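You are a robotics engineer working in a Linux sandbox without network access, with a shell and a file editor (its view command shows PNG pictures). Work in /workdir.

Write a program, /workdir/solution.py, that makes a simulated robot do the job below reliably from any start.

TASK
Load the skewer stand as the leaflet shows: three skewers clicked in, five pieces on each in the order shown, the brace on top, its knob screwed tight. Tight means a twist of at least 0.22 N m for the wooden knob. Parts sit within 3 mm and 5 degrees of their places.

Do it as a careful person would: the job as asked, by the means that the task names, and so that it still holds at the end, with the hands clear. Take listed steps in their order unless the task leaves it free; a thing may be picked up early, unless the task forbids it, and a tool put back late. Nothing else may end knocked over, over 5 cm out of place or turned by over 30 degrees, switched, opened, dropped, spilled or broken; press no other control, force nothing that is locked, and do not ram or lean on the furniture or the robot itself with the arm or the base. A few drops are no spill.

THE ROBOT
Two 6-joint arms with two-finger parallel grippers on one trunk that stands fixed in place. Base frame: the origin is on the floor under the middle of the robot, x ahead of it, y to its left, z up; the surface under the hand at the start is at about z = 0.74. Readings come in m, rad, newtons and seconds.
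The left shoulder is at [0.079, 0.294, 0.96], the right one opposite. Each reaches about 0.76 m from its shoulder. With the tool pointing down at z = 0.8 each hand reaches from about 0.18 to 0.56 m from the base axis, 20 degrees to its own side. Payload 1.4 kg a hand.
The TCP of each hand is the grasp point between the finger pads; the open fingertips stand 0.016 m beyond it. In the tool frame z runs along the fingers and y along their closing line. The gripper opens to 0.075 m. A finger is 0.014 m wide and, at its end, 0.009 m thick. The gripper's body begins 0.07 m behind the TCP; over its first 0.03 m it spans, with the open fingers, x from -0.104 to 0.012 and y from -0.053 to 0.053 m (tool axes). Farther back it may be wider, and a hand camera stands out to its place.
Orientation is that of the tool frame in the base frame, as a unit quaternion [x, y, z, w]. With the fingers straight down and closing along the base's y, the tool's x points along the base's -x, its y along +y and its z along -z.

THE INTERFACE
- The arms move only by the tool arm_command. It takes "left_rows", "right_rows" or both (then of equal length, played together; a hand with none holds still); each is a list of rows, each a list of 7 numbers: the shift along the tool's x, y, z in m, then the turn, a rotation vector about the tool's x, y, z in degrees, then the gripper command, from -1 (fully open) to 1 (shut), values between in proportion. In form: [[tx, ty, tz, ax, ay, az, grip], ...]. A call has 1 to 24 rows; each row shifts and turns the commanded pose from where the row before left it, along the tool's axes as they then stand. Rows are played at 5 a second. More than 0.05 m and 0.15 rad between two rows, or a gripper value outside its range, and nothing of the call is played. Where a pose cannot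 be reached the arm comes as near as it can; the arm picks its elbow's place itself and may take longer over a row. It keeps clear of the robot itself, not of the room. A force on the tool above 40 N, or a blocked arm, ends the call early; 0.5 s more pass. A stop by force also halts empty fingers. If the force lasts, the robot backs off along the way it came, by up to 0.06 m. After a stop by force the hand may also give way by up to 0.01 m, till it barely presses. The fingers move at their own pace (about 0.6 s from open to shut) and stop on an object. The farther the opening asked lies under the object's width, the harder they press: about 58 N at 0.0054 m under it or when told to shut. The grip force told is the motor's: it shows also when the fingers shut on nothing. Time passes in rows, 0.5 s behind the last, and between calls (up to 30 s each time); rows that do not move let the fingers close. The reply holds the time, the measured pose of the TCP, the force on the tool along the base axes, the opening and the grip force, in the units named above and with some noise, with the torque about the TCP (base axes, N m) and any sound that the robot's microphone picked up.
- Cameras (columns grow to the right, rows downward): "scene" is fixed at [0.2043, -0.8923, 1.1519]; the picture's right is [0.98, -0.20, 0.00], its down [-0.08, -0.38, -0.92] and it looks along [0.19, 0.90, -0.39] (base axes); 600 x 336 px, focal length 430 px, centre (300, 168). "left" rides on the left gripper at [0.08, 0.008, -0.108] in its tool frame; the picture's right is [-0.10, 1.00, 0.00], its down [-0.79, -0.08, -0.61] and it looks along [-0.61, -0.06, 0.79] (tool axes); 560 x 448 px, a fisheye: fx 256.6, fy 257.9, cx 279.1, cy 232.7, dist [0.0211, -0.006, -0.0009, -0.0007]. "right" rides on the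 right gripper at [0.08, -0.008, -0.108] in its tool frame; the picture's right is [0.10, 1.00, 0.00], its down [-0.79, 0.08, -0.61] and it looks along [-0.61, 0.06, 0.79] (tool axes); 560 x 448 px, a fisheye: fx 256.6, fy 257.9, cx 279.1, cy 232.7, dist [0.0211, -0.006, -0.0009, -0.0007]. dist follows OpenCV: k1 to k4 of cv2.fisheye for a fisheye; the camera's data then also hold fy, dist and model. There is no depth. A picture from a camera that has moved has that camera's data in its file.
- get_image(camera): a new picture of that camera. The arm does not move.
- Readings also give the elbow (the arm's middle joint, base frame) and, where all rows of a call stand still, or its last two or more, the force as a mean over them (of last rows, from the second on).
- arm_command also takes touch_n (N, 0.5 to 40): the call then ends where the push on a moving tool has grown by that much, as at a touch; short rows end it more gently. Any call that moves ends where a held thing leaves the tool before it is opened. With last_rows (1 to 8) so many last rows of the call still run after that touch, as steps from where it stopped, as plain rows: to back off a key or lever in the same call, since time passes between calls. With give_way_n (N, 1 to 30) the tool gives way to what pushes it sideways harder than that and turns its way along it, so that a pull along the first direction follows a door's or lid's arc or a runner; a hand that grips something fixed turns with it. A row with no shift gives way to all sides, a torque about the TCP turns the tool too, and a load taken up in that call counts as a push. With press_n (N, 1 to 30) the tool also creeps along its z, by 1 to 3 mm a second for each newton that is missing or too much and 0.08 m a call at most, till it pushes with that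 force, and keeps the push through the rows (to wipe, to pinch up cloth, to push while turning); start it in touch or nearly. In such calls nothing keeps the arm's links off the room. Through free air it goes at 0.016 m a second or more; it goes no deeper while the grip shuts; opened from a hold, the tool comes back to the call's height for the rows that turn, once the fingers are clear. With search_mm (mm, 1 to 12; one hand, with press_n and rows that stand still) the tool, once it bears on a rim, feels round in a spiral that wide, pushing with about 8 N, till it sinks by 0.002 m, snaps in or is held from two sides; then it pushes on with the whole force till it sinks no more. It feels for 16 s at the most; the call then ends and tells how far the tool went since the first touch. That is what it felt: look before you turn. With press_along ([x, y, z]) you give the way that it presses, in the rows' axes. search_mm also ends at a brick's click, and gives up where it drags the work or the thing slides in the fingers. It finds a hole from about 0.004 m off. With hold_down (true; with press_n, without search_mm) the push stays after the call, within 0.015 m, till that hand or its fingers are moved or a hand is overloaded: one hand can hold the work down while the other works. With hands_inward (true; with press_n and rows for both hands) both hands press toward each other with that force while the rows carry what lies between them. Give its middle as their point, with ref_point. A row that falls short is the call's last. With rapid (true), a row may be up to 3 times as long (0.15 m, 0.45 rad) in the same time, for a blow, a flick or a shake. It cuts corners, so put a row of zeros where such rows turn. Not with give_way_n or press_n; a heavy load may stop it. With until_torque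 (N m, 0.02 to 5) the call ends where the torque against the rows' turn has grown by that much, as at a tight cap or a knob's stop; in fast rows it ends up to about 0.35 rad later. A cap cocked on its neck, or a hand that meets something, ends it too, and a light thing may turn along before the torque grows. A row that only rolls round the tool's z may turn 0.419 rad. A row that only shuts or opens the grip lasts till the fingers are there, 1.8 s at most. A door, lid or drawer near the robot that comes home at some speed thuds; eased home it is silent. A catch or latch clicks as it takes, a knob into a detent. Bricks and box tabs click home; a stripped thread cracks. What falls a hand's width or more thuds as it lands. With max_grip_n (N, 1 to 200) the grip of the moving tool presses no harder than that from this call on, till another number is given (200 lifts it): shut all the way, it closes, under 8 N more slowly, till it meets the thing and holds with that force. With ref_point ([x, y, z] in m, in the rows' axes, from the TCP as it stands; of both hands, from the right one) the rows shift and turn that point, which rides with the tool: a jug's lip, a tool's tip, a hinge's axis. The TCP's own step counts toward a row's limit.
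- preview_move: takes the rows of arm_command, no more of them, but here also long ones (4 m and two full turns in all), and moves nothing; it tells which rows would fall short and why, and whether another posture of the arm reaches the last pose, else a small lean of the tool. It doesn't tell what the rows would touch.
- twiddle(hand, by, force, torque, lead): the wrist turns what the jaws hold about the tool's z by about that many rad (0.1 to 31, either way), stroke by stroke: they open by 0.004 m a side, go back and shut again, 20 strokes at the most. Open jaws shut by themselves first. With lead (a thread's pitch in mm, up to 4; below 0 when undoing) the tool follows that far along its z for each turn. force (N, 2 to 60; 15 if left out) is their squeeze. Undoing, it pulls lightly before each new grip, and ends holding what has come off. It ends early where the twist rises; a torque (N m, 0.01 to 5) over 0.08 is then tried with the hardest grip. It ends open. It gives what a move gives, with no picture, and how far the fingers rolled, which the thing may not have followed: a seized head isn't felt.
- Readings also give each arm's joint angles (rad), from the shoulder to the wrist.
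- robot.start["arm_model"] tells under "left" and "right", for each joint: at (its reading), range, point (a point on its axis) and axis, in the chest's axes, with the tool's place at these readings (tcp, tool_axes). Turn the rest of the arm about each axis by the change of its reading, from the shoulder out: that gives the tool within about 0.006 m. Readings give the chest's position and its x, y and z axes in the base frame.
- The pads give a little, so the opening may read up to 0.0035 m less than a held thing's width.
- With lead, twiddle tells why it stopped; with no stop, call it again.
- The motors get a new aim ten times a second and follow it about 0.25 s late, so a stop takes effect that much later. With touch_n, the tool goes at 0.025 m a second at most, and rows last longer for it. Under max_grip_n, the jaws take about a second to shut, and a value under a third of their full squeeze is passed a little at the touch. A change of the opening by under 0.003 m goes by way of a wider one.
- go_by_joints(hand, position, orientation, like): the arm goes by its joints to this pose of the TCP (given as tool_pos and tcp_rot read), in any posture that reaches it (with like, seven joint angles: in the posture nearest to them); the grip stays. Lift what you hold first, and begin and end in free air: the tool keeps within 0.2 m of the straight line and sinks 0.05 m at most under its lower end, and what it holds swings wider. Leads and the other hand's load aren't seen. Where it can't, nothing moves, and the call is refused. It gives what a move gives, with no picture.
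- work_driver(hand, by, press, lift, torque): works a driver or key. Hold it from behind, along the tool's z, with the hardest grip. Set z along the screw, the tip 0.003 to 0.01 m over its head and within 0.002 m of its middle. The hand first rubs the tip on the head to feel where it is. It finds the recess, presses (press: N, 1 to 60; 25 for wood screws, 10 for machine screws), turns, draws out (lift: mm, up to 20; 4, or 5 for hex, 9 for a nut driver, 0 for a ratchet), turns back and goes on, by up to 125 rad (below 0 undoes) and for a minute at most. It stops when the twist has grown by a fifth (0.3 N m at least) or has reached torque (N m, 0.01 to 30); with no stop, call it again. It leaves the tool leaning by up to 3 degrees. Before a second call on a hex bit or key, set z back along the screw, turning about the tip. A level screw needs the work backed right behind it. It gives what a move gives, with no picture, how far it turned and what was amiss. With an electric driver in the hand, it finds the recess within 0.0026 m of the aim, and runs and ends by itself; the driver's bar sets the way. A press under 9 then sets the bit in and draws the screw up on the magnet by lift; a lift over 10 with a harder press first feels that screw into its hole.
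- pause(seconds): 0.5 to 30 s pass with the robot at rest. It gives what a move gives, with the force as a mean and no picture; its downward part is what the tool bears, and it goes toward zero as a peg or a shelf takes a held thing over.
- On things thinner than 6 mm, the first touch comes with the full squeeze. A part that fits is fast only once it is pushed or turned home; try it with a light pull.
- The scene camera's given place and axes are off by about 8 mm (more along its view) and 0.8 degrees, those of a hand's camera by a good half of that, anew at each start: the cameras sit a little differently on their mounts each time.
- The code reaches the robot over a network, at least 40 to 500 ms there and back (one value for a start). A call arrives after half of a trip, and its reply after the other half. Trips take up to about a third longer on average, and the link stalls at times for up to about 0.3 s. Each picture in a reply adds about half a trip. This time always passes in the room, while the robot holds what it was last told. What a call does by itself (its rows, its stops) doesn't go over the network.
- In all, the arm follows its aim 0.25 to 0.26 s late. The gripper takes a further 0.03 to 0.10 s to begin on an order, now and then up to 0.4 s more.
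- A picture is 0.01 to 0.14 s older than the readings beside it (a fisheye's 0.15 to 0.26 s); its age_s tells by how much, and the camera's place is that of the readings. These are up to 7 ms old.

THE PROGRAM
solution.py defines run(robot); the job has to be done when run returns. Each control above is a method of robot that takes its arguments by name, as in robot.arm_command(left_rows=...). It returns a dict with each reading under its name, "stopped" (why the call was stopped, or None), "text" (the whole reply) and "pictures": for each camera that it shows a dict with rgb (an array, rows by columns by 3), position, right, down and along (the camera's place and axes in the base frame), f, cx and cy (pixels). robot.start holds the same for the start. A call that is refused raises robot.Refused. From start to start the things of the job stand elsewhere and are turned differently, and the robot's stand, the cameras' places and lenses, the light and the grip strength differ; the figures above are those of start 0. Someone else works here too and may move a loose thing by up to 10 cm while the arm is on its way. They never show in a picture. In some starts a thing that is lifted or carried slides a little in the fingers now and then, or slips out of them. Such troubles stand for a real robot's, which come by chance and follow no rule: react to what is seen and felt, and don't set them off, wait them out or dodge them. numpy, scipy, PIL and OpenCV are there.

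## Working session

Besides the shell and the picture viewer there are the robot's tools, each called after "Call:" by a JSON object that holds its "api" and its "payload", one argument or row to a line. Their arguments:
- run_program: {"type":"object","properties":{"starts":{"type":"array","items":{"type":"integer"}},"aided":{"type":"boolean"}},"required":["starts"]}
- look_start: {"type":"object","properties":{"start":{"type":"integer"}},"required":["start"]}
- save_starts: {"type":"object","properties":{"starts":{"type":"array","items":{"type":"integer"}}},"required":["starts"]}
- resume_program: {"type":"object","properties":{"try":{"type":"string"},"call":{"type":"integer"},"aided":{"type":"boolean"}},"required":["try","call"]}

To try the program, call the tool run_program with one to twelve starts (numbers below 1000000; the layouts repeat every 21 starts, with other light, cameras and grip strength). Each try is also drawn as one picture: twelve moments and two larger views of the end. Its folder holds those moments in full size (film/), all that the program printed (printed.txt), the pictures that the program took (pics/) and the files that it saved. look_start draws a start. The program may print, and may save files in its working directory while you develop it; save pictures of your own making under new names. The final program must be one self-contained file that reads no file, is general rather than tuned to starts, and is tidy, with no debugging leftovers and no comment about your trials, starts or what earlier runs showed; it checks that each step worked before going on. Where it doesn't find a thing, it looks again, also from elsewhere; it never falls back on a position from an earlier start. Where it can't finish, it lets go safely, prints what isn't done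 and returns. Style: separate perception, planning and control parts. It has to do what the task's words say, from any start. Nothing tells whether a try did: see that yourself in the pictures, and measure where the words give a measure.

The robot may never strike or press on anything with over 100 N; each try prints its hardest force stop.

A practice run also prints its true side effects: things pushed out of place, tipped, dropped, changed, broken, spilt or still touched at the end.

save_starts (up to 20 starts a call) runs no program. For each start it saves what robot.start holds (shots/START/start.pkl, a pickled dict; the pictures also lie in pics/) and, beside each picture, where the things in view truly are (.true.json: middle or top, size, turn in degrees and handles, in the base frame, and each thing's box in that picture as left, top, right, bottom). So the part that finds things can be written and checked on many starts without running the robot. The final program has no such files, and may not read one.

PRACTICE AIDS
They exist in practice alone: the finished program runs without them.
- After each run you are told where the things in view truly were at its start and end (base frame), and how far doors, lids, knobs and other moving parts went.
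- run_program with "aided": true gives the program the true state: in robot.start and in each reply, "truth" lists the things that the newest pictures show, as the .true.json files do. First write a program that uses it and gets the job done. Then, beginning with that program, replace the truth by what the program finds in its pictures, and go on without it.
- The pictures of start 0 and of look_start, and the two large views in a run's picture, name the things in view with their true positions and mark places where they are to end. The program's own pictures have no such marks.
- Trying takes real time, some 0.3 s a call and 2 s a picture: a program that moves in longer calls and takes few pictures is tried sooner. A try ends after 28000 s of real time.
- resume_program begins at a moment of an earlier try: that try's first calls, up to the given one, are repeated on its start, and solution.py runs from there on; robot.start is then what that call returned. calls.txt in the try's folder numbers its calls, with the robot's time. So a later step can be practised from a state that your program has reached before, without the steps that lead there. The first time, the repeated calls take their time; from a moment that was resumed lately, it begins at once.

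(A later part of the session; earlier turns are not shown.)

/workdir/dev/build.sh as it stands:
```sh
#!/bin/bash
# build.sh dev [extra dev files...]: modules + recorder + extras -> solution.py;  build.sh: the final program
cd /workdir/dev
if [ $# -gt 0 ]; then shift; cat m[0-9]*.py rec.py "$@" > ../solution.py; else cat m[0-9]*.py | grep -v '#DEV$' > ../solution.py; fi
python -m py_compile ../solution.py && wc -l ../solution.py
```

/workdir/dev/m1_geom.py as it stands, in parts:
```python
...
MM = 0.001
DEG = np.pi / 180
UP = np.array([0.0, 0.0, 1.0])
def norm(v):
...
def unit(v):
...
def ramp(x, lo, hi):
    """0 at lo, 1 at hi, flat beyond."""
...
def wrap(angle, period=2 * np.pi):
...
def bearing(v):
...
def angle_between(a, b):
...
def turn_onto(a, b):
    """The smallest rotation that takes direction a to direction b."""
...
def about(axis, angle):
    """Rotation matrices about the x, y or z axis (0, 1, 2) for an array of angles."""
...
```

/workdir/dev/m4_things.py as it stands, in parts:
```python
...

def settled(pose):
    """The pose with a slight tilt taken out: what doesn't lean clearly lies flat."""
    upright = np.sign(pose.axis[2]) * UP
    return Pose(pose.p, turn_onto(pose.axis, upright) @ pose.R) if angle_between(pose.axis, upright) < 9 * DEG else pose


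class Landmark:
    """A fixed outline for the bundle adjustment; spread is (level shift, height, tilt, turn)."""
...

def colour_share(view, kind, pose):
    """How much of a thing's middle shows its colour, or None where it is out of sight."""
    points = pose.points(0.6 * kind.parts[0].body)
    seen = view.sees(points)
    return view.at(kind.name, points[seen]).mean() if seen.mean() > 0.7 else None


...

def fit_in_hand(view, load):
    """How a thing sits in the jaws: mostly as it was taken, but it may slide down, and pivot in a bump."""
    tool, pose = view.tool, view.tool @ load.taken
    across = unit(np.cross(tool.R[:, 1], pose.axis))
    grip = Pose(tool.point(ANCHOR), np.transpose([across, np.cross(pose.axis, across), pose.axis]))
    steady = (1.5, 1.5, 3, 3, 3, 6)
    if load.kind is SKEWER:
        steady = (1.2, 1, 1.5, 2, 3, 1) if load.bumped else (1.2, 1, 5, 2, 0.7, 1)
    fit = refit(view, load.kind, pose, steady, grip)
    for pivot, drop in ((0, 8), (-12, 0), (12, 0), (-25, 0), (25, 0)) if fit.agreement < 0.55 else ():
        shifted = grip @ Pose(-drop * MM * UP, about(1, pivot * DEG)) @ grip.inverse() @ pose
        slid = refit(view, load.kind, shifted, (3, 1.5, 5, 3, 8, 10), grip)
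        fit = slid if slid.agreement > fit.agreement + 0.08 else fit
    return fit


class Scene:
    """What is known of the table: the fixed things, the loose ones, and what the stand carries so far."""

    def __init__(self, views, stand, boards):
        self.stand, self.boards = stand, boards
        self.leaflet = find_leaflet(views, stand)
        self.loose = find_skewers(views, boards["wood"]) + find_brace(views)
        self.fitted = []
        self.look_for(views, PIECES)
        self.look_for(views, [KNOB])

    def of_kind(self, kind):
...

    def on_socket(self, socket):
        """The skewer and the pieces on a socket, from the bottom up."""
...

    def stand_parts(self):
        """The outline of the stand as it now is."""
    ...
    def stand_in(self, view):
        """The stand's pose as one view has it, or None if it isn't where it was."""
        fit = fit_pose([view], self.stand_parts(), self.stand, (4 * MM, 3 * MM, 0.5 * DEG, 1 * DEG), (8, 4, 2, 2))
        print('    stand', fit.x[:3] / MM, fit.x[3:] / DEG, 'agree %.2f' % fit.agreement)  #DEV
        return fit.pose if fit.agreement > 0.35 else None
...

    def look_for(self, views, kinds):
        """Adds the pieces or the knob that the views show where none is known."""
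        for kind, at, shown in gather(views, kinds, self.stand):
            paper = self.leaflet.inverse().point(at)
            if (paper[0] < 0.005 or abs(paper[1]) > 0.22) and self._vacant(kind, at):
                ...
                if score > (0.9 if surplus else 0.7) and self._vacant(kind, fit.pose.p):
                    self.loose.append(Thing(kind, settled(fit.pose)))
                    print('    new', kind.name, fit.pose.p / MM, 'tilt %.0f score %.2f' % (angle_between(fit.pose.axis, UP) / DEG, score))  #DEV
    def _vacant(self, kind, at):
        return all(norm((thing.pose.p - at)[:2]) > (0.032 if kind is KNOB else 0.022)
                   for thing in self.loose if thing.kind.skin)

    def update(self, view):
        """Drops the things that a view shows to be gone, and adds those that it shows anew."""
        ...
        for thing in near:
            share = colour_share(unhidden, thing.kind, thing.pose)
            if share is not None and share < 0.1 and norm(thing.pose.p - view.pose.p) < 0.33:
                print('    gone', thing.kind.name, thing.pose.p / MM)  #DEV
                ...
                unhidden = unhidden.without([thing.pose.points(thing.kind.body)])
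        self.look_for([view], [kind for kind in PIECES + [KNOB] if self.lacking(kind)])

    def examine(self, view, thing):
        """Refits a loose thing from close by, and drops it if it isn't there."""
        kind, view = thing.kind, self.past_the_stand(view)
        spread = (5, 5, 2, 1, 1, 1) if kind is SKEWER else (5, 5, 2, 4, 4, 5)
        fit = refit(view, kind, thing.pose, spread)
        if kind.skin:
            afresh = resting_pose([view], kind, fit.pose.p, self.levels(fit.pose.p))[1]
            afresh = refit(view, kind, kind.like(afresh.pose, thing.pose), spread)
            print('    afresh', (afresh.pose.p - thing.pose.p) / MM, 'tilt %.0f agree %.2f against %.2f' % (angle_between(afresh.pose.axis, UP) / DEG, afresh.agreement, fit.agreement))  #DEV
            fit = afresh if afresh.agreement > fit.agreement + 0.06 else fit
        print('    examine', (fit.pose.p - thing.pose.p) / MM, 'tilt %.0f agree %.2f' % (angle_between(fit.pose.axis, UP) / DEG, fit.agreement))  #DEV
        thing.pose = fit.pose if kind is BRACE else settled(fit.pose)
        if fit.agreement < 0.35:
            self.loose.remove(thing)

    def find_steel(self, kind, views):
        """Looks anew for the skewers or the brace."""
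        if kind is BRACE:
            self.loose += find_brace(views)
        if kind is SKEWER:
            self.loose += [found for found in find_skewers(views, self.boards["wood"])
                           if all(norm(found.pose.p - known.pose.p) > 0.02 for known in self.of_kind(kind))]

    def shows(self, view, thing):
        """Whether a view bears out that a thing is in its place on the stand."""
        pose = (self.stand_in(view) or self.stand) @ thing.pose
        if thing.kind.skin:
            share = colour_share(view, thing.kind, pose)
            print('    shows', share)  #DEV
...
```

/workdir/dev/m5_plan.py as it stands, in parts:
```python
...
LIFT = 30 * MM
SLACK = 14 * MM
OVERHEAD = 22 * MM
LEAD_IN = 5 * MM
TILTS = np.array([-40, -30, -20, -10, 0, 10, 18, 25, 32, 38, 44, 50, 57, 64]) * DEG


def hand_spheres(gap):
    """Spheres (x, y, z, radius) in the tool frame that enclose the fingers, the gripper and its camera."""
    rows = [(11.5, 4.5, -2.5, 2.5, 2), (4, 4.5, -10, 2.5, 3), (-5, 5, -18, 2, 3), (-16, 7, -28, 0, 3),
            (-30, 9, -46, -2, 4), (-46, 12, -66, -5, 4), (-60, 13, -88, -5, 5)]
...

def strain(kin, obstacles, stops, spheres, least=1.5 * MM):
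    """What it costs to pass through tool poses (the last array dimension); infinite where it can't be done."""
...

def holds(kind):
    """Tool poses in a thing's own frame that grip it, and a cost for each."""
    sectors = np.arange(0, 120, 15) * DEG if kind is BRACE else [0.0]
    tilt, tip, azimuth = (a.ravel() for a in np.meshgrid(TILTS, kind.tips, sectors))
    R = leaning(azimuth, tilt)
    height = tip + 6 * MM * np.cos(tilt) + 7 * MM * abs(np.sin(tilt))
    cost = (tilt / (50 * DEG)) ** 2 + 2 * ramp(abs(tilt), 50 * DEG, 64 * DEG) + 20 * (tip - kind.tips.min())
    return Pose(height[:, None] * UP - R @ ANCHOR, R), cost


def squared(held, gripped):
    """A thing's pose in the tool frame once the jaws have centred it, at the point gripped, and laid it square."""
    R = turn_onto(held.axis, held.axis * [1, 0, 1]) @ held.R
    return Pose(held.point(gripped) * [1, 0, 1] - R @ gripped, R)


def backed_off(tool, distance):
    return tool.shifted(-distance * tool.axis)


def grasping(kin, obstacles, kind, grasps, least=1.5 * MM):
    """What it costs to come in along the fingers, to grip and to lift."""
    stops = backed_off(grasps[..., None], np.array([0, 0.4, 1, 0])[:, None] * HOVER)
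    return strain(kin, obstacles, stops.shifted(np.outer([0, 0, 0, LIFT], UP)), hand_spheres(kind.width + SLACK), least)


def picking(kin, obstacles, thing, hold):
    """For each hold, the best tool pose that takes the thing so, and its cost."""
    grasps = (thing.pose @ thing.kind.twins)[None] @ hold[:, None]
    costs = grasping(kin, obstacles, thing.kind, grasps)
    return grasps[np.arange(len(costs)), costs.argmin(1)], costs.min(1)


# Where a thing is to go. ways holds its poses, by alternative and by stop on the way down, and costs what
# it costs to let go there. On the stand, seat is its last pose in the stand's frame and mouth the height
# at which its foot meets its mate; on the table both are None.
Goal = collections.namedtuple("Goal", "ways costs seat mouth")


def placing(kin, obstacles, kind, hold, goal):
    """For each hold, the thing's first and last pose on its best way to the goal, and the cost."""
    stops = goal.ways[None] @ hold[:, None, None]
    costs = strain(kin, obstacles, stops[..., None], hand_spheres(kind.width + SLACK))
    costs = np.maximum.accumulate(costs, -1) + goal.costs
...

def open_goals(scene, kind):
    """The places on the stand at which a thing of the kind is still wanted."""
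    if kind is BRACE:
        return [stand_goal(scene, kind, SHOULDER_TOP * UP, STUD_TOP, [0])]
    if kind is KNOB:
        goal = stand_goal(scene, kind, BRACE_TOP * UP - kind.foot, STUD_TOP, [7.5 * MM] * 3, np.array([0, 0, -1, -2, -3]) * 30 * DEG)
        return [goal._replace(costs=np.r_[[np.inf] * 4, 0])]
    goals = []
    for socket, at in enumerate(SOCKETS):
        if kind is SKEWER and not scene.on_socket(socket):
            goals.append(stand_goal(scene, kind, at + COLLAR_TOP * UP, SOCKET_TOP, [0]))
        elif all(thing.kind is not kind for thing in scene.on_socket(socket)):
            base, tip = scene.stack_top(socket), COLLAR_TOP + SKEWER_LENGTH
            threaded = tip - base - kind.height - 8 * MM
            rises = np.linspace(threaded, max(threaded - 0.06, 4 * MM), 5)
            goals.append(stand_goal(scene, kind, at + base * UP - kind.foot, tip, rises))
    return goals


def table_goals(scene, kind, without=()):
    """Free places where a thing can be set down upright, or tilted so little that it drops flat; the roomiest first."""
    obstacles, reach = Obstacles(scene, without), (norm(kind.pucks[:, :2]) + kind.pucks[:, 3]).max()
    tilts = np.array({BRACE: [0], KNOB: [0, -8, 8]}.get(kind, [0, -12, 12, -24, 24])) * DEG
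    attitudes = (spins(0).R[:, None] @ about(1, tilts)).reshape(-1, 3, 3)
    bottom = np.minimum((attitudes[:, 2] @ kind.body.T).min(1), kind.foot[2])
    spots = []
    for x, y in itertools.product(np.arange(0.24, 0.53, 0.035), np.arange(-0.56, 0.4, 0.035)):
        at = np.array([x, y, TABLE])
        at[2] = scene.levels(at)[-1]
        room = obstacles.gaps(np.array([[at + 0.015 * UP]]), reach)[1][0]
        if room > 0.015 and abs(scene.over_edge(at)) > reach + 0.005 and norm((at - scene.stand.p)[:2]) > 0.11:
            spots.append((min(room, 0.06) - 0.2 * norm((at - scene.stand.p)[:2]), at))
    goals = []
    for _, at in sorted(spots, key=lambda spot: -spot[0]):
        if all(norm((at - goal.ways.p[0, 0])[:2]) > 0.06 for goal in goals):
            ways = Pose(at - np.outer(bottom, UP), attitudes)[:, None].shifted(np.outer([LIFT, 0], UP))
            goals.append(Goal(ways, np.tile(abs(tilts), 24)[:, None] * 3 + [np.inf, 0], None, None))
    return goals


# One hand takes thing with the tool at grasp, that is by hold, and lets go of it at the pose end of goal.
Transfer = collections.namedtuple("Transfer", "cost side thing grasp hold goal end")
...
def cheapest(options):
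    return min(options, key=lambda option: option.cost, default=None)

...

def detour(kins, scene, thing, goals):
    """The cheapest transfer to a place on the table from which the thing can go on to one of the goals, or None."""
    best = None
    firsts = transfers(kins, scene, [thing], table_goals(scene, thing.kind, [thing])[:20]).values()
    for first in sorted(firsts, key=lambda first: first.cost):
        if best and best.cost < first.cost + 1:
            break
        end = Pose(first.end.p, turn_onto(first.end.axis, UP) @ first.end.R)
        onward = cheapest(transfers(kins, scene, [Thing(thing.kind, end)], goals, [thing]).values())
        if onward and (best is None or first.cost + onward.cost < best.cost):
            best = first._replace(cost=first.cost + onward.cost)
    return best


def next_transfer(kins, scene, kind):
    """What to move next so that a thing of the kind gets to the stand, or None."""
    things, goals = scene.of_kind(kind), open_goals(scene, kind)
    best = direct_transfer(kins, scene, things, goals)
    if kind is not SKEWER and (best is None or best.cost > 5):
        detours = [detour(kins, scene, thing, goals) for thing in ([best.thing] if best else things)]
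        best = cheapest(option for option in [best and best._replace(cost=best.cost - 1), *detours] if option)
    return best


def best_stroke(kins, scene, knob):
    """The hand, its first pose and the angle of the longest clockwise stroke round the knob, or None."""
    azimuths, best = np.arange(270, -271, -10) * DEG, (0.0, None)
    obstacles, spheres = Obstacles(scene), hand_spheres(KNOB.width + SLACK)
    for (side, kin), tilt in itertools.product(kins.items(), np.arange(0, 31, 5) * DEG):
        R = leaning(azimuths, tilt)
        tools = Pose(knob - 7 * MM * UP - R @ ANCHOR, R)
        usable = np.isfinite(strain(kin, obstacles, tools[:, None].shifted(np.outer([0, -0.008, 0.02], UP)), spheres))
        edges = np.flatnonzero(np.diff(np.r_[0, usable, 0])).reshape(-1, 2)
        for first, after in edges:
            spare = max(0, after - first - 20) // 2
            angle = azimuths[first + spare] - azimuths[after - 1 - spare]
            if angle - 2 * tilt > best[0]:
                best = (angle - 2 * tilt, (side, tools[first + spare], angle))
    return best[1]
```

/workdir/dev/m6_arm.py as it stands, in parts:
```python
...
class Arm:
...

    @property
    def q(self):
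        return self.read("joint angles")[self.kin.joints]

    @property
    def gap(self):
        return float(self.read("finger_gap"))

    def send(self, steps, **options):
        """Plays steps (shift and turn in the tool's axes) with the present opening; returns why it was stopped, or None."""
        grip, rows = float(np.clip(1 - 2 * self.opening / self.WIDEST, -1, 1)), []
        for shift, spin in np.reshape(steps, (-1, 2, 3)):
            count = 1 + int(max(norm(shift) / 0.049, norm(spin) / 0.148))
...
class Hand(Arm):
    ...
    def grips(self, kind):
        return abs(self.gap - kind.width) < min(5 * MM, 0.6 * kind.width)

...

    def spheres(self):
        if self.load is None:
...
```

```bash
cd /workdir/dev; python - <<'EOF'
s=open('m4_things.py').read()
def rep(a,b):
    global s
    assert s.count(a)==1,(s.count(a),a)
    s=s.replace(a,b)
a=s.index('def fit_in_hand');b=s.index('class Scene')
s=s[:a]+'''def fit_in_hand(view, load):
    """How a thing sits in the jaws: mostly as it was taken, but it may have slid down or pivoted."""
    tool, pose = view.tool, view.tool @ load.taken
    across = unit(np.cross(tool.R[:, 1], pose.axis))
    grip = Pose(tool.point(ANCHOR), np.transpose([across, np.cross(pose.axis, across), pose.axis]))

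    def best(starts, spread):
        fits = [refit(view, load.kind, grip @ Pose(-drop * MM * UP, about(1, pivot * DEG)) @ grip.inverse() @ pose,
                      spread, grip) for pivot, drop in starts]
        return max(fits, key=lambda fit: fit.agreement + 0.02 * (fit is fits[0]))

    if load.kind is SKEWER:
        fit = best([(0, 0)], (1.2, 1, 1.5, 2, 3, 1) if load.bumped else (1.2, 1, 5, 2, 0.7, 1))
    else:
        fit = best([(0, 0), (-9, 0), (9, 0)], (1.8, 1.5, 3, 3, 4, 6))
    if fit.agreement < 0.55:
        slid = best([(0, 8), (0, 16), (-15, 0), (15, 0), (-28, 0), (28, 0)], (3, 1.5, 5, 3, 8, 10))
        fit = slid if slid.agreement > fit.agreement + 0.08 else fit
    return fit


'''+s[b:]
rep('''def settled(pose):
    """The pose with a slight tilt taken out: what doesn't lean clearly lies flat."""
    upright = np.sign(pose.axis[2]) * UP
    return Pose(pose.p, turn_onto(pose.axis, upright) @ pose.R) if angle_between(pose.axis, upright) < 9 * DEG else pose


''','')
rep('''        self.loose = find_skewers(views, boards["wood"]) + find_brace(views)
        self.fitted = []
        self.look_for(views, PIECES)
        self.look_for(views, [KNOB])
''','''        self.loose, self.fitted = [], []
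        self.take_stock(views)
''')
rep('''    def on_socket(self, socket):''','''    @property
    def next_kind(self):
        return next((kind for kind in WANTED if self.lacking(kind)), None)

    def seats(self, kind):
        """Where on the stand, in its frame, the things of a kind that are lacking belong."""
        if kind in (BRACE, KNOB):
            return [(SHOULDER_TOP if kind is BRACE else BRACE_TOP) * UP - kind.foot]
        return [at + self.stack_top(socket) * UP - kind.foot * (kind in PIECES) for socket, at in enumerate(SOCKETS)
                if all(thing.kind is not kind for thing in self.on_socket(socket))]

    def on_socket(self, socket):''')
rep('''    def stand_parts(self):''','''    def settled(self, pose):
        """The pose with a slight tilt taken out: what doesn't lean clearly, or has no edge to lean on, lies flat."""
        upright, limit = np.sign(pose.axis[2]) * UP, (9 if abs(self.over_edge(pose.p)) < 0.022 else 16) * DEG
        flat = Pose(pose.p, turn_onto(pose.axis, upright) @ pose.R)
        return flat if angle_between(pose.axis, upright) < limit else pose

    def stand_parts(self):''')
rep('''        fit = fit_pose([view], self.stand_parts(), self.stand, (4 * MM, 3 * MM, 0.5 * DEG, 1 * DEG), (8, 4, 2, 2))
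''','''        stacks = [(self.stand @ thing.pose).points(1.1 * thing.kind.body) for thing in self.fitted if thing.kind in PIECES]
        fit = fit_pose([view.without(stacks)], self.stand_parts(), self.stand,
                       (4 * MM, 3 * MM, 0.25 * DEG, 0.25 * DEG), (8, 4, 2, 2))
''')
rep('''    def look_for(self, views, kinds):''','''    def follow_stand(self, views):
        """Finds the stand again, wherever it has been moved to."""
        def pattern(x, y):
            return np.sign(0.105 - np.hypot(x, y)) * (np.hypot(x, y) < 0.125)

        middle = best_match(*plan_view(views, "dark", 0.012, 0.004), pattern, 0.13, [0.0])[1].p
        guesses = [on_table(middle, bearing(self.stand.R[:, 0]) + yaw * DEG) for yaw in range(-48, 61, 12)]
        fits = [fit_pose(views, self.stand_parts(), guess, (0.008, 1e-5, 1e-5, 5 * DEG), (8, 4, 2))
                for guess in [self.stand, *guesses]]
        best = max(fits, key=lambda fit: fit.support * (1 + 0.1 * (fit is fits[0])))
        print('    follow stand', (best.pose.p - self.stand.p) / MM, [round(fit.agreement, 2) for fit in fits])  #DEV
        if best.agreement > 0.3:
            self.stand = best.pose

    def take_stock(self, views):
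        """Finds all the loose things anew, and any piece that has fallen onto its skewer."""
        kind = self.next_kind
        if kind in PIECES:
            self.fitted += [Thing(kind, Pose(at)) for at in self.seats(kind)
                            if colour_share(views, kind, self.stand @ Pose(at)) > 0.5]
        views, known = [self.past_the_stand(view) for view in views], self.loose
        self.loose = find_brace(views) if self.lacking(BRACE) else []
        if self.lacking(SKEWER):
            self.loose += find_skewers(views, self.boards["wood"])
        for kinds in (PIECES, [KNOB]):
            self.look_for(views, kinds)
        for thing in known:
            if len(self.of_kind(thing.kind)) < self.lacking(thing.kind) and self._vacant(thing.kind, thing.pose.p):
                self.loose.append(thing)

    def look_for(self, views, kinds):''')
rep('''        for kind, at, shown in gather(views, kinds, self.stand):
            paper''','''        for kind, at, shown in gather(views, [kind for kind in kinds if self.lacking(kind)], self.stand):
            paper''')
rep("self.loose.append(Thing(kind, settled(fit.pose)))","self.loose.append(Thing(kind, self.settled(fit.pose)))")
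rep('''                   for thing in self.loose if thing.kind.skin)

    def update''','''                   for thing in self.loose if thing.kind.skin or thing.kind is kind)

    def update''')
rep('''            share = colour_share(unhidden, thing.kind, thing.pose)
            if share is not None and share < 0.1 and norm''','''            if colour_share([unhidden], thing.kind, thing.pose) < 0.1 and norm''')
rep("self.look_for([view], [kind for kind in PIECES + [KNOB] if self.lacking(kind)])","self.look_for([view], PIECES + [KNOB])")
rep('''def colour_share(view, kind, pose):
    """How much of a thing's middle shows its colour, or None where it is out of sight."""
    points = pose.points(0.6 * kind.parts[0].body)
    seen = view.sees(points)
    return view.at(kind.name, points[seen]).mean() if seen.mean() > 0.7 else None
''','''def colour_share(views, kind, pose):
    """How much of a thing's middle shows its colour in most views; not a number where it is out of sight."""
    points = pose.points(0.6 * kind.parts[0].body)
    shares = [view.at(kind.name, points[view.sees(points)]).mean() for view in views if view.sees(points).mean() > 0.7]
    return np.median(shares) if shares else np.nan
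''')
a=s.index('    def examine(self');s=s[:a]+'''    def examine(self, view, thing):
        """Refits a loose thing from close by, and drops it if it isn't there."""
        kind, view = thing.kind, self.past_the_stand(view)
        spread = (5, 5, 2, 1, 1, 1) if kind is SKEWER else (5, 5, 2, 4, 4, 5)
        fit = refit(view, kind, thing.pose, spread)
        if kind.skin:
            afresh = resting_pose([view], kind, fit.pose.p, self.levels(fit.pose.p))[1]
            afresh = refit(view, kind, kind.like(afresh.pose, thing.pose), spread)
            print('    afresh', (afresh.pose.p - thing.pose.p) / MM, 'tilt %.0f agree %.2f against %.2f' % (angle_between(afresh.pose.axis, UP) / DEG, afresh.agreement, fit.agreement))  #DEV
            fit = afresh if afresh.agreement > fit.agreement + 0.06 else fit
        print('    examine', (fit.pose.p - thing.pose.p) / MM, 'tilt %.0f agree %.2f' % (angle_between(fit.pose.axis, UP) / DEG, fit.agreement))  #DEV
        thing.pose = fit.pose if kind is BRACE else self.settled(fit.pose)
        if fit.agreement < 0.3:
            self.loose.remove(thing)

    def shows(self, view, thing):
        """Whether a view bears out that a thing is in its place on the stand."""
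        pose = (self.stand_in(view) or self.stand) @ thing.pose
        if thing.kind.skin:
            share = colour_share([view], thing.kind, pose)
            print('    shows', share)  #DEV
            return not share < 0.2
        fit = refit(view, thing.kind, pose, (1, 1, 2, 2, 2, 2))
        print('    shows', fit.x[:3] / MM, fit.x[3:] / DEG, 'agree %.2f' % fit.agreement)  #DEV
        return fit.agreement > 0.25


'''
open('m4_things.py','w').write(s)

s=open('m5_plan.py').read()
rep("SLACK = 14 * MM\n","")
rep('''50, 57, 64]) * DEG
''','''50, 57, 64]) * DEG

# The tilts (degrees) at which things may be let go on the table so that they come to rest at the first of them.
UPRIGHT = {**{kind: (0, 12, 24) for kind in PIECES}, BRACE: (0,), KNOB: (0, 8, 15)}
LYING = {KNOB: (70, 85, 100), SKEWER: (87, 65, 45)}
''')
a=s.index('def holds(kind)');b=s.index('# Where a thing is to go.')
s=s[:a]+'''def holds(kind):
    """Tool poses in a thing's own frame that grip it, and a cost for each."""
    sectors = np.arange(0, 120, 15) * DEG if kind is BRACE else [0.0]
    tilt, tip, azimuth = (a.ravel() for a in np.meshgrid(TILTS, kind.tips, sectors))
    R = leaning(azimuth, tilt)
    height = tip + 6 * MM * np.cos(tilt) + 7 * MM * abs(np.sin(tilt))
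    hold = Pose(height[:, None] * UP - R @ ANCHOR, R)
    cost = (tilt / (50 * DEG)) ** 2 + 2 * ramp(abs(tilt), 50 * DEG, 64 * DEG) + 20 * (tip - kind.tips.min())
    if kind is KNOB:
        from_below = Pose(-3 * MM * UP, about(0, np.pi)) @ hold
        return Pose(np.vstack([hold.p, from_below.p]), np.vstack([hold.R, from_below.R])), np.tile(cost, 2)
    return hold, cost


def squared(kind, held, gap):
    """A thing's pose in the tool frame once the jaws have centred it and, as far as their gap tells, laid it square."""
    gripped = held.inverse().point(ANCHOR) * UP
    R = turn_onto(held.axis, held.axis * [1, 0, 1]) @ held.R
    if kind in PIECES and kind.symmetry:
        turns = np.arange(-45, 46, 3) * DEG
        spans = np.ptp((R @ about(2, turns))[:, 1] @ kind.body.T, axis=1)
        R = R @ about(2, turns[(abs(spans - MM - gap) + 0.003 * abs(turns)).argmin()])
    return Pose(held.point(gripped) * [1, 0, 1] - R @ gripped, R)


def backed_off(tool, distance):
    return tool.shifted(-distance * tool.axis)


def grasping(kin, obstacles, kind, grasps, least=LEAST):
    """What it costs to come in along the fingers, to grip and to lift."""
    stops = backed_off(grasps[..., None], np.array([0, 0.4, 1, 0])[:, None] * HOVER)
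    return strain(kin, obstacles, stops.shifted(np.outer([0, 0, 0, LIFT], UP)), hand_spheres(kind.opening), least)


def picking(kin, obstacles, thing, hold):
    """For each hold, the best tool pose that takes the thing so, and its cost."""
    grasps = (thing.pose @ thing.kind.sides)[None] @ hold[:, None]
    costs = grasping(kin, obstacles, thing.kind, grasps) + thing.kind.skews
    return grasps[np.arange(len(costs)), costs.argmin(1)], costs.min(1)


'''+s[b:]
rep("spheres, least=1.5 * MM):","spheres, least=LEAST):")
rep("LEAD_IN = 5 * MM\n","LEAD_IN = 5 * MM\nLEAST = 1.5 * MM\n")
rep("def placing(kin, obstacles, kind, hold, goal):","def placing(kin, obstacles, kind, hold, goal, least=LEAST):")
rep("stops[..., None], hand_spheres(kind.width + SLACK))","stops[..., None], hand_spheres(kind.opening), least)")
a=s.index('def open_goals');b=s.index('# One hand takes thing')
s=s[:a]+'''def open_goals(scene, kind):
    """The places on the stand at which a thing of the kind is still wanted."""
    goals, tip = [], COLLAR_TOP + SKEWER_LENGTH
    for at in scene.seats(kind):
        if kind in PIECES:
            threaded = tip - at[2] - kind.height / 2 - 8 * MM
            goals.append(stand_goal(scene, kind, at, tip, np.linspace(threaded, max(threaded - 0.06, 4 * MM), 5)))
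        elif kind is KNOB:
            goal = stand_goal(scene, kind, at, STUD_TOP, [7.5 * MM] * 3, np.array([0, 0, -30, -60, -90]) * DEG)
            goals.append(goal._replace(costs=np.r_[[np.inf] * 4, 0]))
        else:
            goals.append(stand_goal(scene, kind, at, STUD_TOP if kind is BRACE else SOCKET_TOP, [0]))
    return goals


def lowest(kind, R):
    """The height of a thing's lowest point over its origin, in the attitudes R."""
    return (R[..., 2, :] @ np.vstack([kind.body, kind.foot]).T).min(-1)


def table_goals(scene, kind, without=(), lying=False):
    """Free places where a thing can be set down, the roomiest first."""
    tilts = np.array((LYING if lying else UPRIGHT)[kind]) * DEG
    attitudes = (spins(0).R[:, None] @ about(1, np.union1d(tilts, -tilts))).reshape(-1, 3, 3)
    costs = 3 * abs(angle_between(attitudes[..., 2], UP) - tilts[0])[:, None] + [np.inf, 0]
    middle = (kind.body[:, 2].max() + kind.body[:, 2].min()) / 2 * UP
    origins = -(attitudes @ middle) * [1, 1, 0] - np.outer(lowest(kind, attitudes), UP)
    obstacles, reach, spots = Obstacles(scene, without), norm(kind.body - middle).max(), []
    for x, y in itertools.product(np.arange(0.22 + reach, 0.54, 0.035), np.arange(-0.53 + reach, 0.4, 0.035)):
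        at = np.array([x, y, TABLE])
        at[2], distance = scene.levels(at)[-1], norm((at - scene.stand.p)[:2])
        room = obstacles.gaps(np.array([[at + 0.015 * UP]]), reach)[1][0]
        if room > 0.012 and abs(scene.over_edge(at)) > min(reach, 0.03) + 0.005 and distance > 0.11:
            spots.append((min(room, 0.06) - 0.2 * distance, at))
    places = []
    for _, at in sorted(spots, key=lambda spot: -spot[0]):
        places += [at] * all(norm(at - other) > 0.06 for other in places)
    return [Goal(Pose(at + origins, attitudes)[:, None].shifted(np.outer([LIFT, 0], UP)), costs, None, None)
            for at in places[:20]]


def rested(kind, pose):
    """How a thing comes to rest that is let go on the table at pose."""
    tilt = LYING[kind][0] * DEG if kind in LYING and angle_between(pose.axis, UP) > 35 * DEG else 0.0
    R = turn_onto(pose.axis, np.cos(tilt) * UP + np.sin(tilt) * unit(pose.axis * [1, 1, 0])) @ pose.R
    return Pose(pose.p + (lowest(kind, pose.R) - lowest(kind, R)) * UP, R)


'''+s[b:]
a=s.index('def detour');b=s.index('def best_stroke')
s=s[:a]+'''def detour(kins, scene, thing, goals):
    """The cheapest transfer to a place on the table from which the thing can go on to one of the goals, or None.

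    A knob on its head is turned over in two goes, so it only has to get as far as lying on its side.
    """
    kind, best = thing.kind, None
    upturned = kind is KNOB and thing.pose.axis[2] < -0.5
    firsts = transfers(kins, scene, [thing], table_goals(scene, kind, [thing], upturned)).values()
    goals = table_goals(scene, kind, [thing])[:5] if upturned else goals
    for first in sorted(firsts, key=lambda first: first.cost):
        if best and best.cost < first.cost + 1:
            break
        onward = cheapest(transfers(kins, scene, [Thing(kind, rested(kind, first.end))], goals, [thing]).values())
        if onward and (best is None or first.cost + onward.cost < best.cost):
            best = first._replace(cost=first.cost + onward.cost)
    return best


def clearing(kins, scene, thing):
    """A transfer that takes away the nearest piece or the knob that hinders the taking of a thing, or None."""
    near = sorted((other for other in scene.loose if other is not thing and other.kind.skin),
                  key=lambda other: norm(other.pose.p - thing.pose.p))[:4]

    def ways(gone):
        return sum(np.isfinite(picking(kin, Obstacles(scene, [thing, *gone]), thing, holds(thing.kind)[0])[1]).sum()
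                   for kin in kins.values())

    for other in sorted(near, key=lambda other: -ways([other])):
        if ways(near) > ways([]):
            away = cheapest(transfers(kins, scene, [other], table_goals(scene, other.kind)[:8]).values())
            if away:
                return away
    return None


def next_transfer(kins, scene, kind):
    """What to move next so that a thing of the kind gets to the stand, or None."""
    things, goals = scene.of_kind(kind), open_goals(scene, kind)
    best = direct_transfer(kins, scene, things, goals) if things else None
    if kind is not SKEWER and (best is None or best.cost > 5):
        detours = [detour(kins, scene, thing, goals) for thing in ([best.thing] if best else things)]
        best = cheapest([best and best._replace(cost=best.cost - 1), *detours])
    return best or cheapest(clearing(kins, scene, thing) for thing in things)


'''+s[b:]
rep("    return min(options, key=lambda option: option.cost, default=None)","    return min(filter(None, options), key=lambda option: option.cost, default=None)")
rep("hand_spheres(KNOB.width + SLACK)","hand_spheres(KNOB.opening)")
s=s.rstrip('\n')+'\n\n\n'
open('m5_plan.py','w').write(s)

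s=open('m6_arm.py').read()
rep("        return abs(self.gap - kind.width) < min(5 * MM, 0.6 * kind.width)","        return max(kind.width - 5 * MM, 0.4 * kind.width) < self.gap < kind.opening - 8 * MM")
rep('''    def spheres(self):''','''    def past_the_load(self, view):
        """The view without what the jaws hold."""
        parts = self.load.kind.parts if self.load else []
        return view.without([(view.tool @ self.load.pose).points(1.05 * part.body) for part in parts])

    def spheres(self):''')
open('m6_arm.py','w').write(s)
EOF
cat > m7_job.py <<'EOF'


# ======================================================================================
# The job
# ======================================================================================

# Hand, place, azimuth and tilt (degrees) of the poses from which the table is surveyed.
LOOKOUTS = [("left", 0.28, 0.26, 1.0, -10, 0), ("right", 0.30, -0.40, 0.99, 0, 0), ("right", 0.44, -0.34, 0.98, 20, 12),
            ("right", 0.42, -0.12, 0.99, 45, 15), ("right", 0.30, -0.17, 1.0, 15, 0), ("right", 0.27, -0.27, 0.90, 35, 10),
            ("right", 0.27, -0.42, 0.99, -15, 0), ("left", 0.46, 0.22, 0.98, -10, 15), ("left", 0.48, 0.20, 0.87, -30, 25),
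            ("left", 0.31, 0.14, 0.87, -40, 12), ("left", 0.30, 0.10, 0.99, -40, 10), ("left", 0.40, 0.0, 0.99, -45, 22)]
# Changes of the joint angles by which further rounds see the table from elsewhere.
VARIATIONS = np.array([[0, 0, 0, 0, 0, 0], [0.12, -0.05, 0, -0.2, 0, 0.15], [-0.12, -0.1, -0.1, 0.1, 0, -0.15]])
PARKS = {"left": Pose([0.28, 0.36, 0.99], leaning(0.0, 0.0)), "right": Pose([0.27, -0.42, 0.99], leaning(-15 * DEG, 0.0))}

# How a kind is handled: the grip force, how exactly it is aimed, how far aside it is tried next,
# the force that counts as a touch, and how far beyond its place it is pushed.
Handling = collections.namedtuple("Handling", "grip tolerance aside touch push")
HANDLING = {**{kind: Handling(25, 1.2 * MM, 3 * MM, 9, 0) for kind in PIECES},
            SKEWER: Handling(200, 0.8 * MM, 2.5 * MM, 15, 15 * MM),
            BRACE: Handling(200, 0.6 * MM, 1.2 * MM, 8, 5 * MM),
            KNOB: Handling(200, 0.6 * MM, 1.6 * MM, 8, 4 * MM)}
CLEARANCE = 7 * MM
PITCH = 1.25 * MM
TIGHT = 0.33
PATIENCE = 20


class Setback(Exception):
    """A step that didn't work and has to be begun anew."""


class Surprise(Setback):
    """A setback after which the whole table has to be looked over again."""


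class Job:
    def __init__(self, robot):
        readings = dict(robot.start)
        self.robot = robot  #DEV
        self.hands = {side: Hand(robot, side, readings) for side in ("left", "right")}
        self.kins = {side: hand.kin for side, hand in self.hands.items()}
        self.lookouts = [(self.hands[side], self.kins[side].inverse(Pose(place, leaning(azimuth * DEG, tilt * DEG)))[0])
                         for side, *place, azimuth, tilt in LOOKOUTS]
        self.variations = itertools.cycle(VARIATIONS)
        self.scene, self.tight = None, False

    # ---- The steps in their order ----

    def work(self):
        self.survey()
        self.load_stand()

    def load_stand(self):
        tries = collections.Counter()
        while not self.tight:
            kind = self.scene.next_kind or KNOB
            tries[kind] += 1
            if tries[kind] > PATIENCE:
                raise Setback(f"no headway with the {kind.name}")
            try:
                self.advance()
            except Setback as setback:
                print(f"Setback with the {kind.name}: {setback}")
                self.recover(isinstance(setback, Surprise))

    def advance(self):
        """Moves one thing, as a rule onto the stand; when all are there, tightens the knob."""
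        scene, kind = self.scene, self.scene.next_kind
        hand = next((hand for hand in self.hands.values() if hand.load), None)
        if hand:
            self.bring(hand, open_goals(scene, kind) if hand.load.kind is SKEWER else table_goals(scene, hand.load.kind))
        elif kind is None:
            self.tighten()
        else:
            transfer = next_transfer(self.kins, scene, kind)
            if transfer is None:
                raise Surprise("there is no way to take it" if scene.of_kind(kind) else "it isn't to be seen")
            print('[%d %.0fs]' % (self.robot.n, self.hands['left'].readings['clock']), transfer.thing.kind.name, transfer.side, transfer.thing.pose.p / MM, 'to', transfer.end.p / MM, 'cost %.2f' % transfer.cost, 'tilt %.0f hold %.0f' % (angle_between(transfer.grasp.axis, -UP) / DEG, np.arcsin(-transfer.hold.R[2, 0]) / DEG))  #DEV
            self.pick(self.hands[transfer.side], transfer)
            self.bring(self.hands[transfer.side], [transfer.goal])

    def recover(self, look_round):
        """Gets the hands clear after a setback, and forgets a load that has gone."""
        for hand in self.hands.values():
            if hand.load and not hand.grips(hand.load.kind):
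                hand.load, look_round = None, True
            if min(Obstacles(self.scene).arm_gaps(hand.kin, hand.q, hand.spheres())) < 0.01:
                hand.line(hand.tool.shifted(0.02 * UP), touch_n=15)
        if look_round:
            self.search()

    def finish(self):
        """Puts down whatever is still held and takes the hands away."""
        for hand in self.hands.values():
            with contextlib.suppress(Setback):
                if hand.load:
                    self.bring(hand, table_goals(self.scene, hand.load.kind, lying=hand.load.kind is SKEWER))
            with contextlib.suppress(Setback):
                self.park(hand)

    def not_done(self):
        if self.scene is None:
            return ["everything"]
        lacking = [f"{self.scene.lacking(kind)} x {kind.name}" for kind in WANTED if self.scene.lacking(kind)]
        return lacking + ["tightening the knob"] * (not self.tight)

    # ---- Looking ----

    def survey(self):
        """Looks the table over with both hands, and from that finds the cameras' and the arms' errors and the scene."""
        for variation in VARIATIONS:
            views = []
            for hand, posture in self.lookouts:
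                hand.through([posture + variation / 3])
                views.append(hand.look())
            for hand in self.hands.values():
                own = [view for view in views if view.kin is hand.kin]
                hand.mount = fit_mount(own)
                for view in own:
                    view.remount(hand.mount)
            stand, boards = calibrate(views) or (None, {})
            if len(boards) == len(BOARD_SIZES):
                self.scene = Scene(views, stand, boards)
                print('survey', self.robot.n, 'stand', stand.p / MM, {k.name: len(self.scene.of_kind(k)) for k in WANTED})  #DEV
                return
        raise Setback("the stand and the boards weren't found")

    def search(self):
        """Looks the table over again, each time from other places, and finds the stand and all loose things anew."""
        views, variation = [], next(self.variations)
        for hand, posture in sorted(self.lookouts, key=lambda lookout: lookout[0].side):
            with contextlib.suppress(Setback):
                hand.opening = hand.opening if hand.load else hand.WIDEST
                self.travel(hand, self.clear_posture(hand, posture + variation))
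                self.robot.tag = 'search'  #DEV
                views.append(hand.past_the_load(hand.look()))
        if views:
            self.scene.follow_stand(views)
            self.scene.take_stock(views)
        print('search', self.robot.n, len(views), {k.name: len(self.scene.of_kind(k)) for k in WANTED})  #DEV

    def clear_posture(self, hand, posture):
        """The posture, or one a little higher at which the hand is well clear of everything."""
        postures, room = hand.kin.readings_for(hand.kin.true_pose(posture).shifted(np.outer([0, 0.03, 0.06], UP)))
        clear = (room > 0.03) & (np.min(Obstacles(self.scene).arm_gaps(hand.kin, postures, hand.spheres()), 0) > 0.025)
        if not clear.any():
            raise Setback("there is no room to look from there")
        return postures[clear.argmax()]

    def see_stand(self, hand, view):
        stand = self.scene.stand_in(hand.past_the_load(view))
        if stand is None:
            raise Surprise("the stand doesn't show as it should")
        return stand

    def see_load(self, hand, view):
        """Updates how the load sits in the jaws."""
        self.check(hand)
        fit = fit_in_hand(view, hand.load)
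        print('    in hand', (view.tool.inverse().point(fit.pose.p) - hand.load.taken.p) / MM, fit.x[3:] / DEG, 'agree %.2f' % fit.agreement)  #DEV
        if fit.agreement > 0.25:
            hand.load.pose = view.tool.inverse() @ fit.pose

    # ---- Moving ----

    def check(self, hand, stopped=None):
        if hand.load and not hand.grips(hand.load.kind):
            raise Surprise("it slipped out of the jaws")
        if stopped:
            raise Setback(stopped)

    def move(self, hand, posture):
        for margin in (0.028, 0.016, 0.008):
            way = route(hand.kin, hand.q, posture, Obstacles(self.scene), hand.spheres(), margin)
            if way is not None:
                return self.check(hand, hand.through(way, 1.5 * margin))
        raise Setback("no free way")

    def park(self, hand):
        if norm(hand.tool.p - PARKS[hand.side].p) > 0.03:
            self.move(hand, hand.kin.readings_for(PARKS[hand.side])[0])

    def travel(self, hand, posture):
        """Moves a hand through free air, with the other one out of the way."""
        for other in self.hands.values():
            if other is not hand:
                self.park(other)
        self.move(hand, posture)

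    # ---- Taking ----

    def pick(self, hand, transfer):
        scene, thing, kind = self.scene, transfer.thing, transfer.thing.kind
        thing.pose = kind.like(thing.pose, transfer.grasp @ transfer.hold.inverse())
        hold = thing.pose.inverse() @ transfer.grasp
        hand.opening = kind.opening
        self.travel(hand, hand.kin.readings_for(backed_off(transfer.grasp, HOVER))[0])
        self.robot.tag = 'hover ' + kind.name  #DEV
        view = hand.look()
        scene.update(view)
        if thing in scene.loose:
            scene.examine(view, thing)
        if thing not in scene.loose:
            raise Setback("it isn't where it was")
        grasp = thing.pose @ hold
        moved = norm(grasp.p - transfer.grasp.p) > 0.015 or angle_between(grasp.axis, transfer.grasp.axis) > 15 * DEG
        if moved or np.isinf(grasping(hand.kin, Obstacles(scene, [thing]), kind, grasp[None], -LEAST)[0]):
            raise Setback("it lies otherwise than it seemed")
        self.reach(hand, thing, hold)
        held = hand.tool.inverse() @ thing.pose
        hand.jaws(0, max_grip_n=HANDLING[kind].grip)
        print('    gap %.1f' % (hand.gap / MM), 'held', (held.p - hold.inverse().p) / MM)  #DEV
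        if not hand.grips(kind):
            hand.jaws(kind.opening)
            hand.line(backed_off(hand.tool, HOVER))
            raise Setback("the jaws missed it")
        hand.load = Load(kind, squared(kind, held, hand.gap))
        scene.loose.remove(thing)
        self.check(hand, hand.line(hand.tool.shifted(LIFT * UP)))

    def reach(self, hand, thing, hold):
        """Brings the open jaws round a thing."""
        self.check(hand, hand.line(backed_off(thing.pose @ hold, 0.022)))
        touched = hand.line(thing.pose @ hold, touch_n=12)
        self.robot.tag = 'at ' + thing.kind.name  #DEV
        fit = refit(hand.look(), thing.kind, thing.pose, (2, 2, 1, 1, 1, 1) if thing.kind is SKEWER else (2, 2, 2, 1.5, 1.5, 3))
        print('    at', fit.x[:3] / MM, fit.x[3:] / DEG, 'agree %.2f' % fit.agreement, 'err', (hand.tool.p - (fit.pose @ hold).p) / MM)  #DEV
        if fit.agreement > 0.25:
            thing.pose = fit.pose
        if fit.agreement > 0.25 and norm(hand.tool.p - (thing.pose @ hold).p) > 2.5 * MM:
            touched = hand.line(Pose((thing.pose @ hold).p, hand.tool.R), touch_n=12)
        if fit.agreement < 0.25 or norm(hand.tool.p - (thing.pose @ hold).p) > 7 * MM:
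            hand.line(backed_off(hand.tool, HOVER))
            raise Setback(touched or "it isn't between the jaws")

    # ---- Placing ----

    def bring(self, hand, goals):
        """Takes the load to the best of the goals and leaves it there."""
        kind, obstacles, hold = hand.load.kind, Obstacles(self.scene), hand.load.pose.inverse()
        for least in (LEAST, -2 * LEAST):
            options = [(*(column[0] for column in placing(hand.kin, obstacles, kind, hold[None], goal, least)), goal)
                       for goal in goals]
            first, last, cost, goal = min(options, key=lambda option: option[2], default=(None, None, np.inf, None))
            if np.isfinite(cost):
                break
        else:
            raise Setback("it can't be put there as it is held")
        self.travel(hand, hand.kin.readings_for(first @ hold)[0])
        if goal.seat is None:
            self.set_down(hand, last)
        else:
            self.fit_on(hand, goal, (last.p - (self.scene.stand @ goal.seat).p)[2])

    def let_go(self, hand):
        kind, hand.load = hand.load.kind, None
        hand.jaws(kind.opening)
        self.check(hand, hand.line(backed_off(hand.tool, 0.04)))

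    def set_down(self, hand, pose):
        kind = hand.load.kind
        self.robot.tag = 'set down ' + kind.name  #DEV
        self.see_load(hand, hand.look())
        for _ in range(2):
            if (hand.tool @ hand.load.pose).p[2] > pose.p[2] + 4 * MM:
                hand.line(pose.shifted(-3 * MM * UP) @ hand.load.pose.inverse(), touching=True, touch_n=8)
        self.check(hand)
        print('    set down', ((hand.tool @ hand.load.pose).p - pose.p) / MM)  #DEV
        self.scene.loose.append(Thing(kind, rested(kind, pose)))
        self.let_go(hand)

    def align(self, hand, goal, aside):
        """Sets the load's foot over its mate, or by aside (away from the camera, to its right) beside it; returns that place."""
        kind = hand.load.kind
        tolerance = HANDLING[kind].tolerance
        for _ in range(5):
            self.robot.tag = 'over ' + kind.name  #DEV
            view = hand.look()
            self.see_load(hand, view)
            seat = self.see_stand(hand, view) @ goal.seat
            ahead = unit((hand.foot - view.pose.p) * [1, 1, 0])
            mouth = seat.point((goal.mouth - goal.seat.p[2]) * UP) + aside @ [ahead, np.cross(ahead, UP)]
            pose, miss = hand.tool @ hand.load.pose, mouth - hand.foot_at(hand.dipped(mouth[2]))
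            yaw = bearing(seat.R[:, 0]) if kind is BRACE else None
            print('    miss', miss[:2] / MM, 'height %.1f lean %.1f' % ((hand.foot - mouth)[2] / MM, angle_between(pose.axis, UP) / DEG))  #DEV
            lean = angle_between(pose.axis, UP) > (5 if kind in PIECES else 3) * DEG
            if lean or hand.foot[2] - mouth[2] > 16 * MM or norm(miss[:2]) > 7 * MM:
                R = turn_onto(pose.axis, UP) @ pose.R
                R = R if yaw is None else about(2, wrap(yaw - bearing(R[:, 0]), kind.symmetry)) @ R
                self.check(hand, hand.line(Pose(mouth + CLEARANCE * UP - kind.foot, R) @ hand.load.pose.inverse()))
                hand.aim_at(mouth, 2 * tolerance, yaw)
            else:
                hand.aim_at(mouth, tolerance, yaw)
                if norm(miss[:2]) < 4 * tolerance:
                    break
        return mouth

    def fit_on(self, hand, goal, rise):
        """Puts the load on its mate, lets go of it at rise above its seat, and sees that it is there."""
        scene, kind = self.scene, hand.load.kind
        depth = goal.mouth - goal.seat.p[2] - kind.foot[2] - rise
        for aside in np.array([(0, 0), (0, 0), (1, 0), (-1, 0), (0, 1), (0, -1)]) * HANDLING[kind].aside:
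            mouth = self.align(hand, goal, aside)
            entered = self.enter(hand, mouth, depth)
            self.check(hand)
            if entered:
                break
            hand.load = Load(kind, hand.load.pose, bumped=True)
            hand.line(hand.tool.shifted((mouth[2] + CLEARANCE + 3 * MM - hand.foot[2]) * UP))
        else:
            raise Setback("it doesn't go on")
        thing = Thing(kind, goal.seat.shifted(rise * UP * (kind is KNOB)))
        scene.fitted.append(thing)
        hand.heard = ""
        self.let_go(hand)
        self.robot.tag = 'done ' + kind.name  #DEV
        if "pop" in hand.heard or not scene.shows(hand.look(), thing):
            scene.fitted.remove(thing)
            if not kind.skin:
                scene.loose.append(Thing(kind, scene.stand @ thing.pose))
            raise Surprise("it didn't stay in its place")

    def enter(self, hand, mouth, depth):
        """Lowers the load onto its mate; returns whether it went on. Friction in the arm may feign a touch."""
        kind, handling = hand.load.kind, HANDLING[hand.load.kind]
        hand.heard = ""
        hand.dip(mouth[2] - 6 * MM, touching=True)
        print('    dipped %.1f' % ((mouth[2] - hand.foot[2]) / MM), 'off', (hand.foot - mouth)[:2] / MM, 'F', hand.read('contact_force'))  #DEV
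        if kind is KNOB:
            return self.start_thread(hand, mouth)
        reached = -np.inf
        for _ in range(4):
            before, force = reached, handling.touch * (1.7 if reached > 7 * MM else 1)
            reached = hand.lower(mouth, depth + handling.push, force)
            if self.is_home(hand, reached - depth) or reached < before + 1.5 * MM:
                break
        return self.is_home(hand, reached - depth) or kind in PIECES and reached > kind.height + 4 * MM

    @staticmethod
    def is_home(hand, beyond):
        if hand.load.kind is SKEWER:
            return "snap" in hand.heard or "click" in hand.heard
        return beyond > (-8 * MM if hand.load.kind in PIECES else -3.5 * MM)

    def start_thread(self, hand, mouth):
        """Turns the knob under a light push; returns whether it has sunk onto the stud."""
        before, tool = hand.foot[2], hand.tool.shifted(mouth - (LEAD_IN + 3 * MM) * UP - hand.foot)
        hand.spin(tool, mouth, -110 * DEG, touching=True)
        after = hand.foot[2]
        print('    thread: below mouth %.1f then %.1f' % ((mouth[2] - before) / MM, (mouth[2] - after) / MM), hand.read('contact_force'))  #DEV
        if before - after > 3.5 * MM or mouth[2] - after > 4.5 * MM:
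            return True
        hand.line(hand.tool.shifted(0.011 * UP), touching=True)
        print('    pulled %.1f' % ((hand.foot[2] - after) / MM), hand.read('contact_force'))  #DEV
        if hand.foot[2] - after < 3 * MM:
            hand.line(hand.tool.shifted(-MM * UP), touching=True)
            return True
        hand.spin(hand.tool, mouth, 110 * DEG)
        return False

    # ---- Tightening ----

    def tighten(self):
        """Screws the knob down stroke by stroke, and measures the twist that it bears."""
        scene, knob = self.scene, self.scene.fitted[-1]
        planned = (scene.stand @ knob.pose).p
        stroke = best_stroke(self.kins, scene, planned)
        if stroke is None:
            raise Setback("no hand can turn it")
        hand, first, angle = self.hands[stroke[0]], *stroke[1:]
        hand.opening = KNOB.opening
        self.travel(hand, hand.kin.readings_for(first.shifted(0.02 * UP))[0])
        self.robot.tag = 'tighten'  #DEV
        view = hand.look()
        centre = (self.see_stand(hand, view) @ knob.pose).p
        first = first.shifted(centre - planned)
        print('[%d] tighten' % self.robot.n, hand.side, 'angle %.2f tilt %.0f' % (angle, angle_between(first.axis, -UP) / DEG), centre / MM)  #DEV
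        self.check(hand, hand.line(first))
        for _ in range(int(44 / angle) + 1):
            hand.jaws(0, max_grip_n=200)
            if not hand.grips(KNOB):
                scene.fitted.remove(knob)
                break
            sink = np.clip(knob.pose.p[2] + KNOB.foot[2] - BRACE_TOP, 0, PITCH * angle / (2 * np.pi))
            stopped = hand.spin(first, centre, -angle, sink, touching=True, until_torque=0.3)
            print('    stroke', (hand.tool.p - TABLE * UP) / MM, 'F', hand.read('contact_force'), 'M', hand.read('moment'))  #DEV
            first, knob.pose = first.shifted(-sink * UP), knob.pose.shifted(-sink * UP)
            self.tight = bool(stopped) and hand.wind_up(centre, TIGHT) > TIGHT
            if self.tight:
                hand.spin(hand.tool, centre, 0.005)
                break
            hand.jaws(KNOB.opening)
            back = (bearing(first.R[:, 1]) - bearing(hand.tool.R[:, 1]) + 0.3) % (2 * np.pi) - 0.3
            hand.spin(Pose(centre, about(2, -back)) @ first.shifted(-centre), centre, back, stride=0.04)
        hand.jaws(KNOB.opening)
        hand.line(hand.tool.shifted(0.025 * UP))
        self.robot.tag = 'tight'  #DEV
        hand.look()  #DEV
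        if not self.tight:
            raise (Surprise if scene.lacking(KNOB) else Setback)("it doesn't get tight")


def run(robot):
    job = Job(robot)
    try:
        job.work()
    except (Setback, robot.Refused) as trouble:
        print(f"Giving up: {trouble}")
    if job.scene:
        job.finish()
    print("Not done: " + ", ".join(job.not_done()) if job.not_done() else "The stand is loaded and its knob is tight.")
EOF
cat > t33.py <<'EOF'
from off import *
from t23 import dry
import sys
for s in map(int,sys.argv[1:]):
    K,S=cached(s);t=time.time();print(s,' '.join(dry(K,S,False)),'%.0fs'%(time.time()-t),flush=True)
EOF
python t33.py 2 11 14
```

```text
2 r25/0.3 r25/0.3 r25/0.3 l32/1.4 r32/1.5 l44/2.4 l32/1.3 l38/1.3 r44/4.6 l32/0.7 r44/1.4 l57/3.5 l38/0.7 l38/0.9 l50/1.9 r18/0.3 l38/0.8 l25/1.1 r18/0.2 r25/0.3 stroke ('right', 15, np.float64(2.4)) 14s
11 r10/0.0 r18/0.1 r18/0.1 r25/1.4 r32/1.5 l32/1.6 l32/1.1 l32/1.1 r32/2.3 l32/0.8 r38/0.9 r-40/2.0 l32/0.6 r32/0.6 l-20/1.5 r10/0.2 r10/0.3 l50/3.4 r10/0.1 r25/0.3 stroke ('right', 5, np.float64(3.5)) 21s
14 r18/0.1 r18/0.2 r25/0.3 l32/1.4 l32/1.6 r44/1.9 r10/0.9 r32/1.1 l32/1.2 l32/0.7 l32/0.8 r38/1.0 l32/0.6 r38/0.8 l38/0.8 l32/0.6 r32/0.6 l32/0.7 r18/0.2 *r-38/6.0 r50/1.9 stroke ('right', 5, np.float64(3.3)) 20s
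```

```bash
cd /workdir/dev; python - <<'EOF'
s=open('m5_plan.py').read()
a='''    best = direct_transfer(kins, scene, things, goals) if things else None
'''
b='''    best = direct_transfer(kins, scene, things, goals) if things else None
    if best and kind is KNOB and best.thing.pose.axis[2] < 0.9:
        best = best._replace(cost=best.cost + 10)
'''
assert a in s
open('m5_plan.py','w').write(s.replace(a,b))
EOF
cat > x_drop.py <<'EOF'
def main(robot):
    job=resumed(robot,'018_start7',24);S=job.scene
    for k,where in enumerate(([0.50,-0.30,0.86],[0.47,-0.07,0.80],[0.40,-0.25,0.90])):
        tr=next_transfer(job.kins,S,SKEWER);h=job.hands[tr.side];job.pick(h,tr)
        p=h.tool@h.load.pose
        if k==0: h.line(h.tool.shifted(np.array([-0.02,0.02,0.03])))
        else: job.travel(h,h.kin.readings_for(Pose(where,p.R)@h.load.pose.inverse())[0])
        h.load=None;h.jaws(0.02);robot.pause(seconds=2);robot.tag='dropped';h.look()
    job.search()
EOF
./build.sh dev x_drop.py
```

```text
2152 ../solution.py
```

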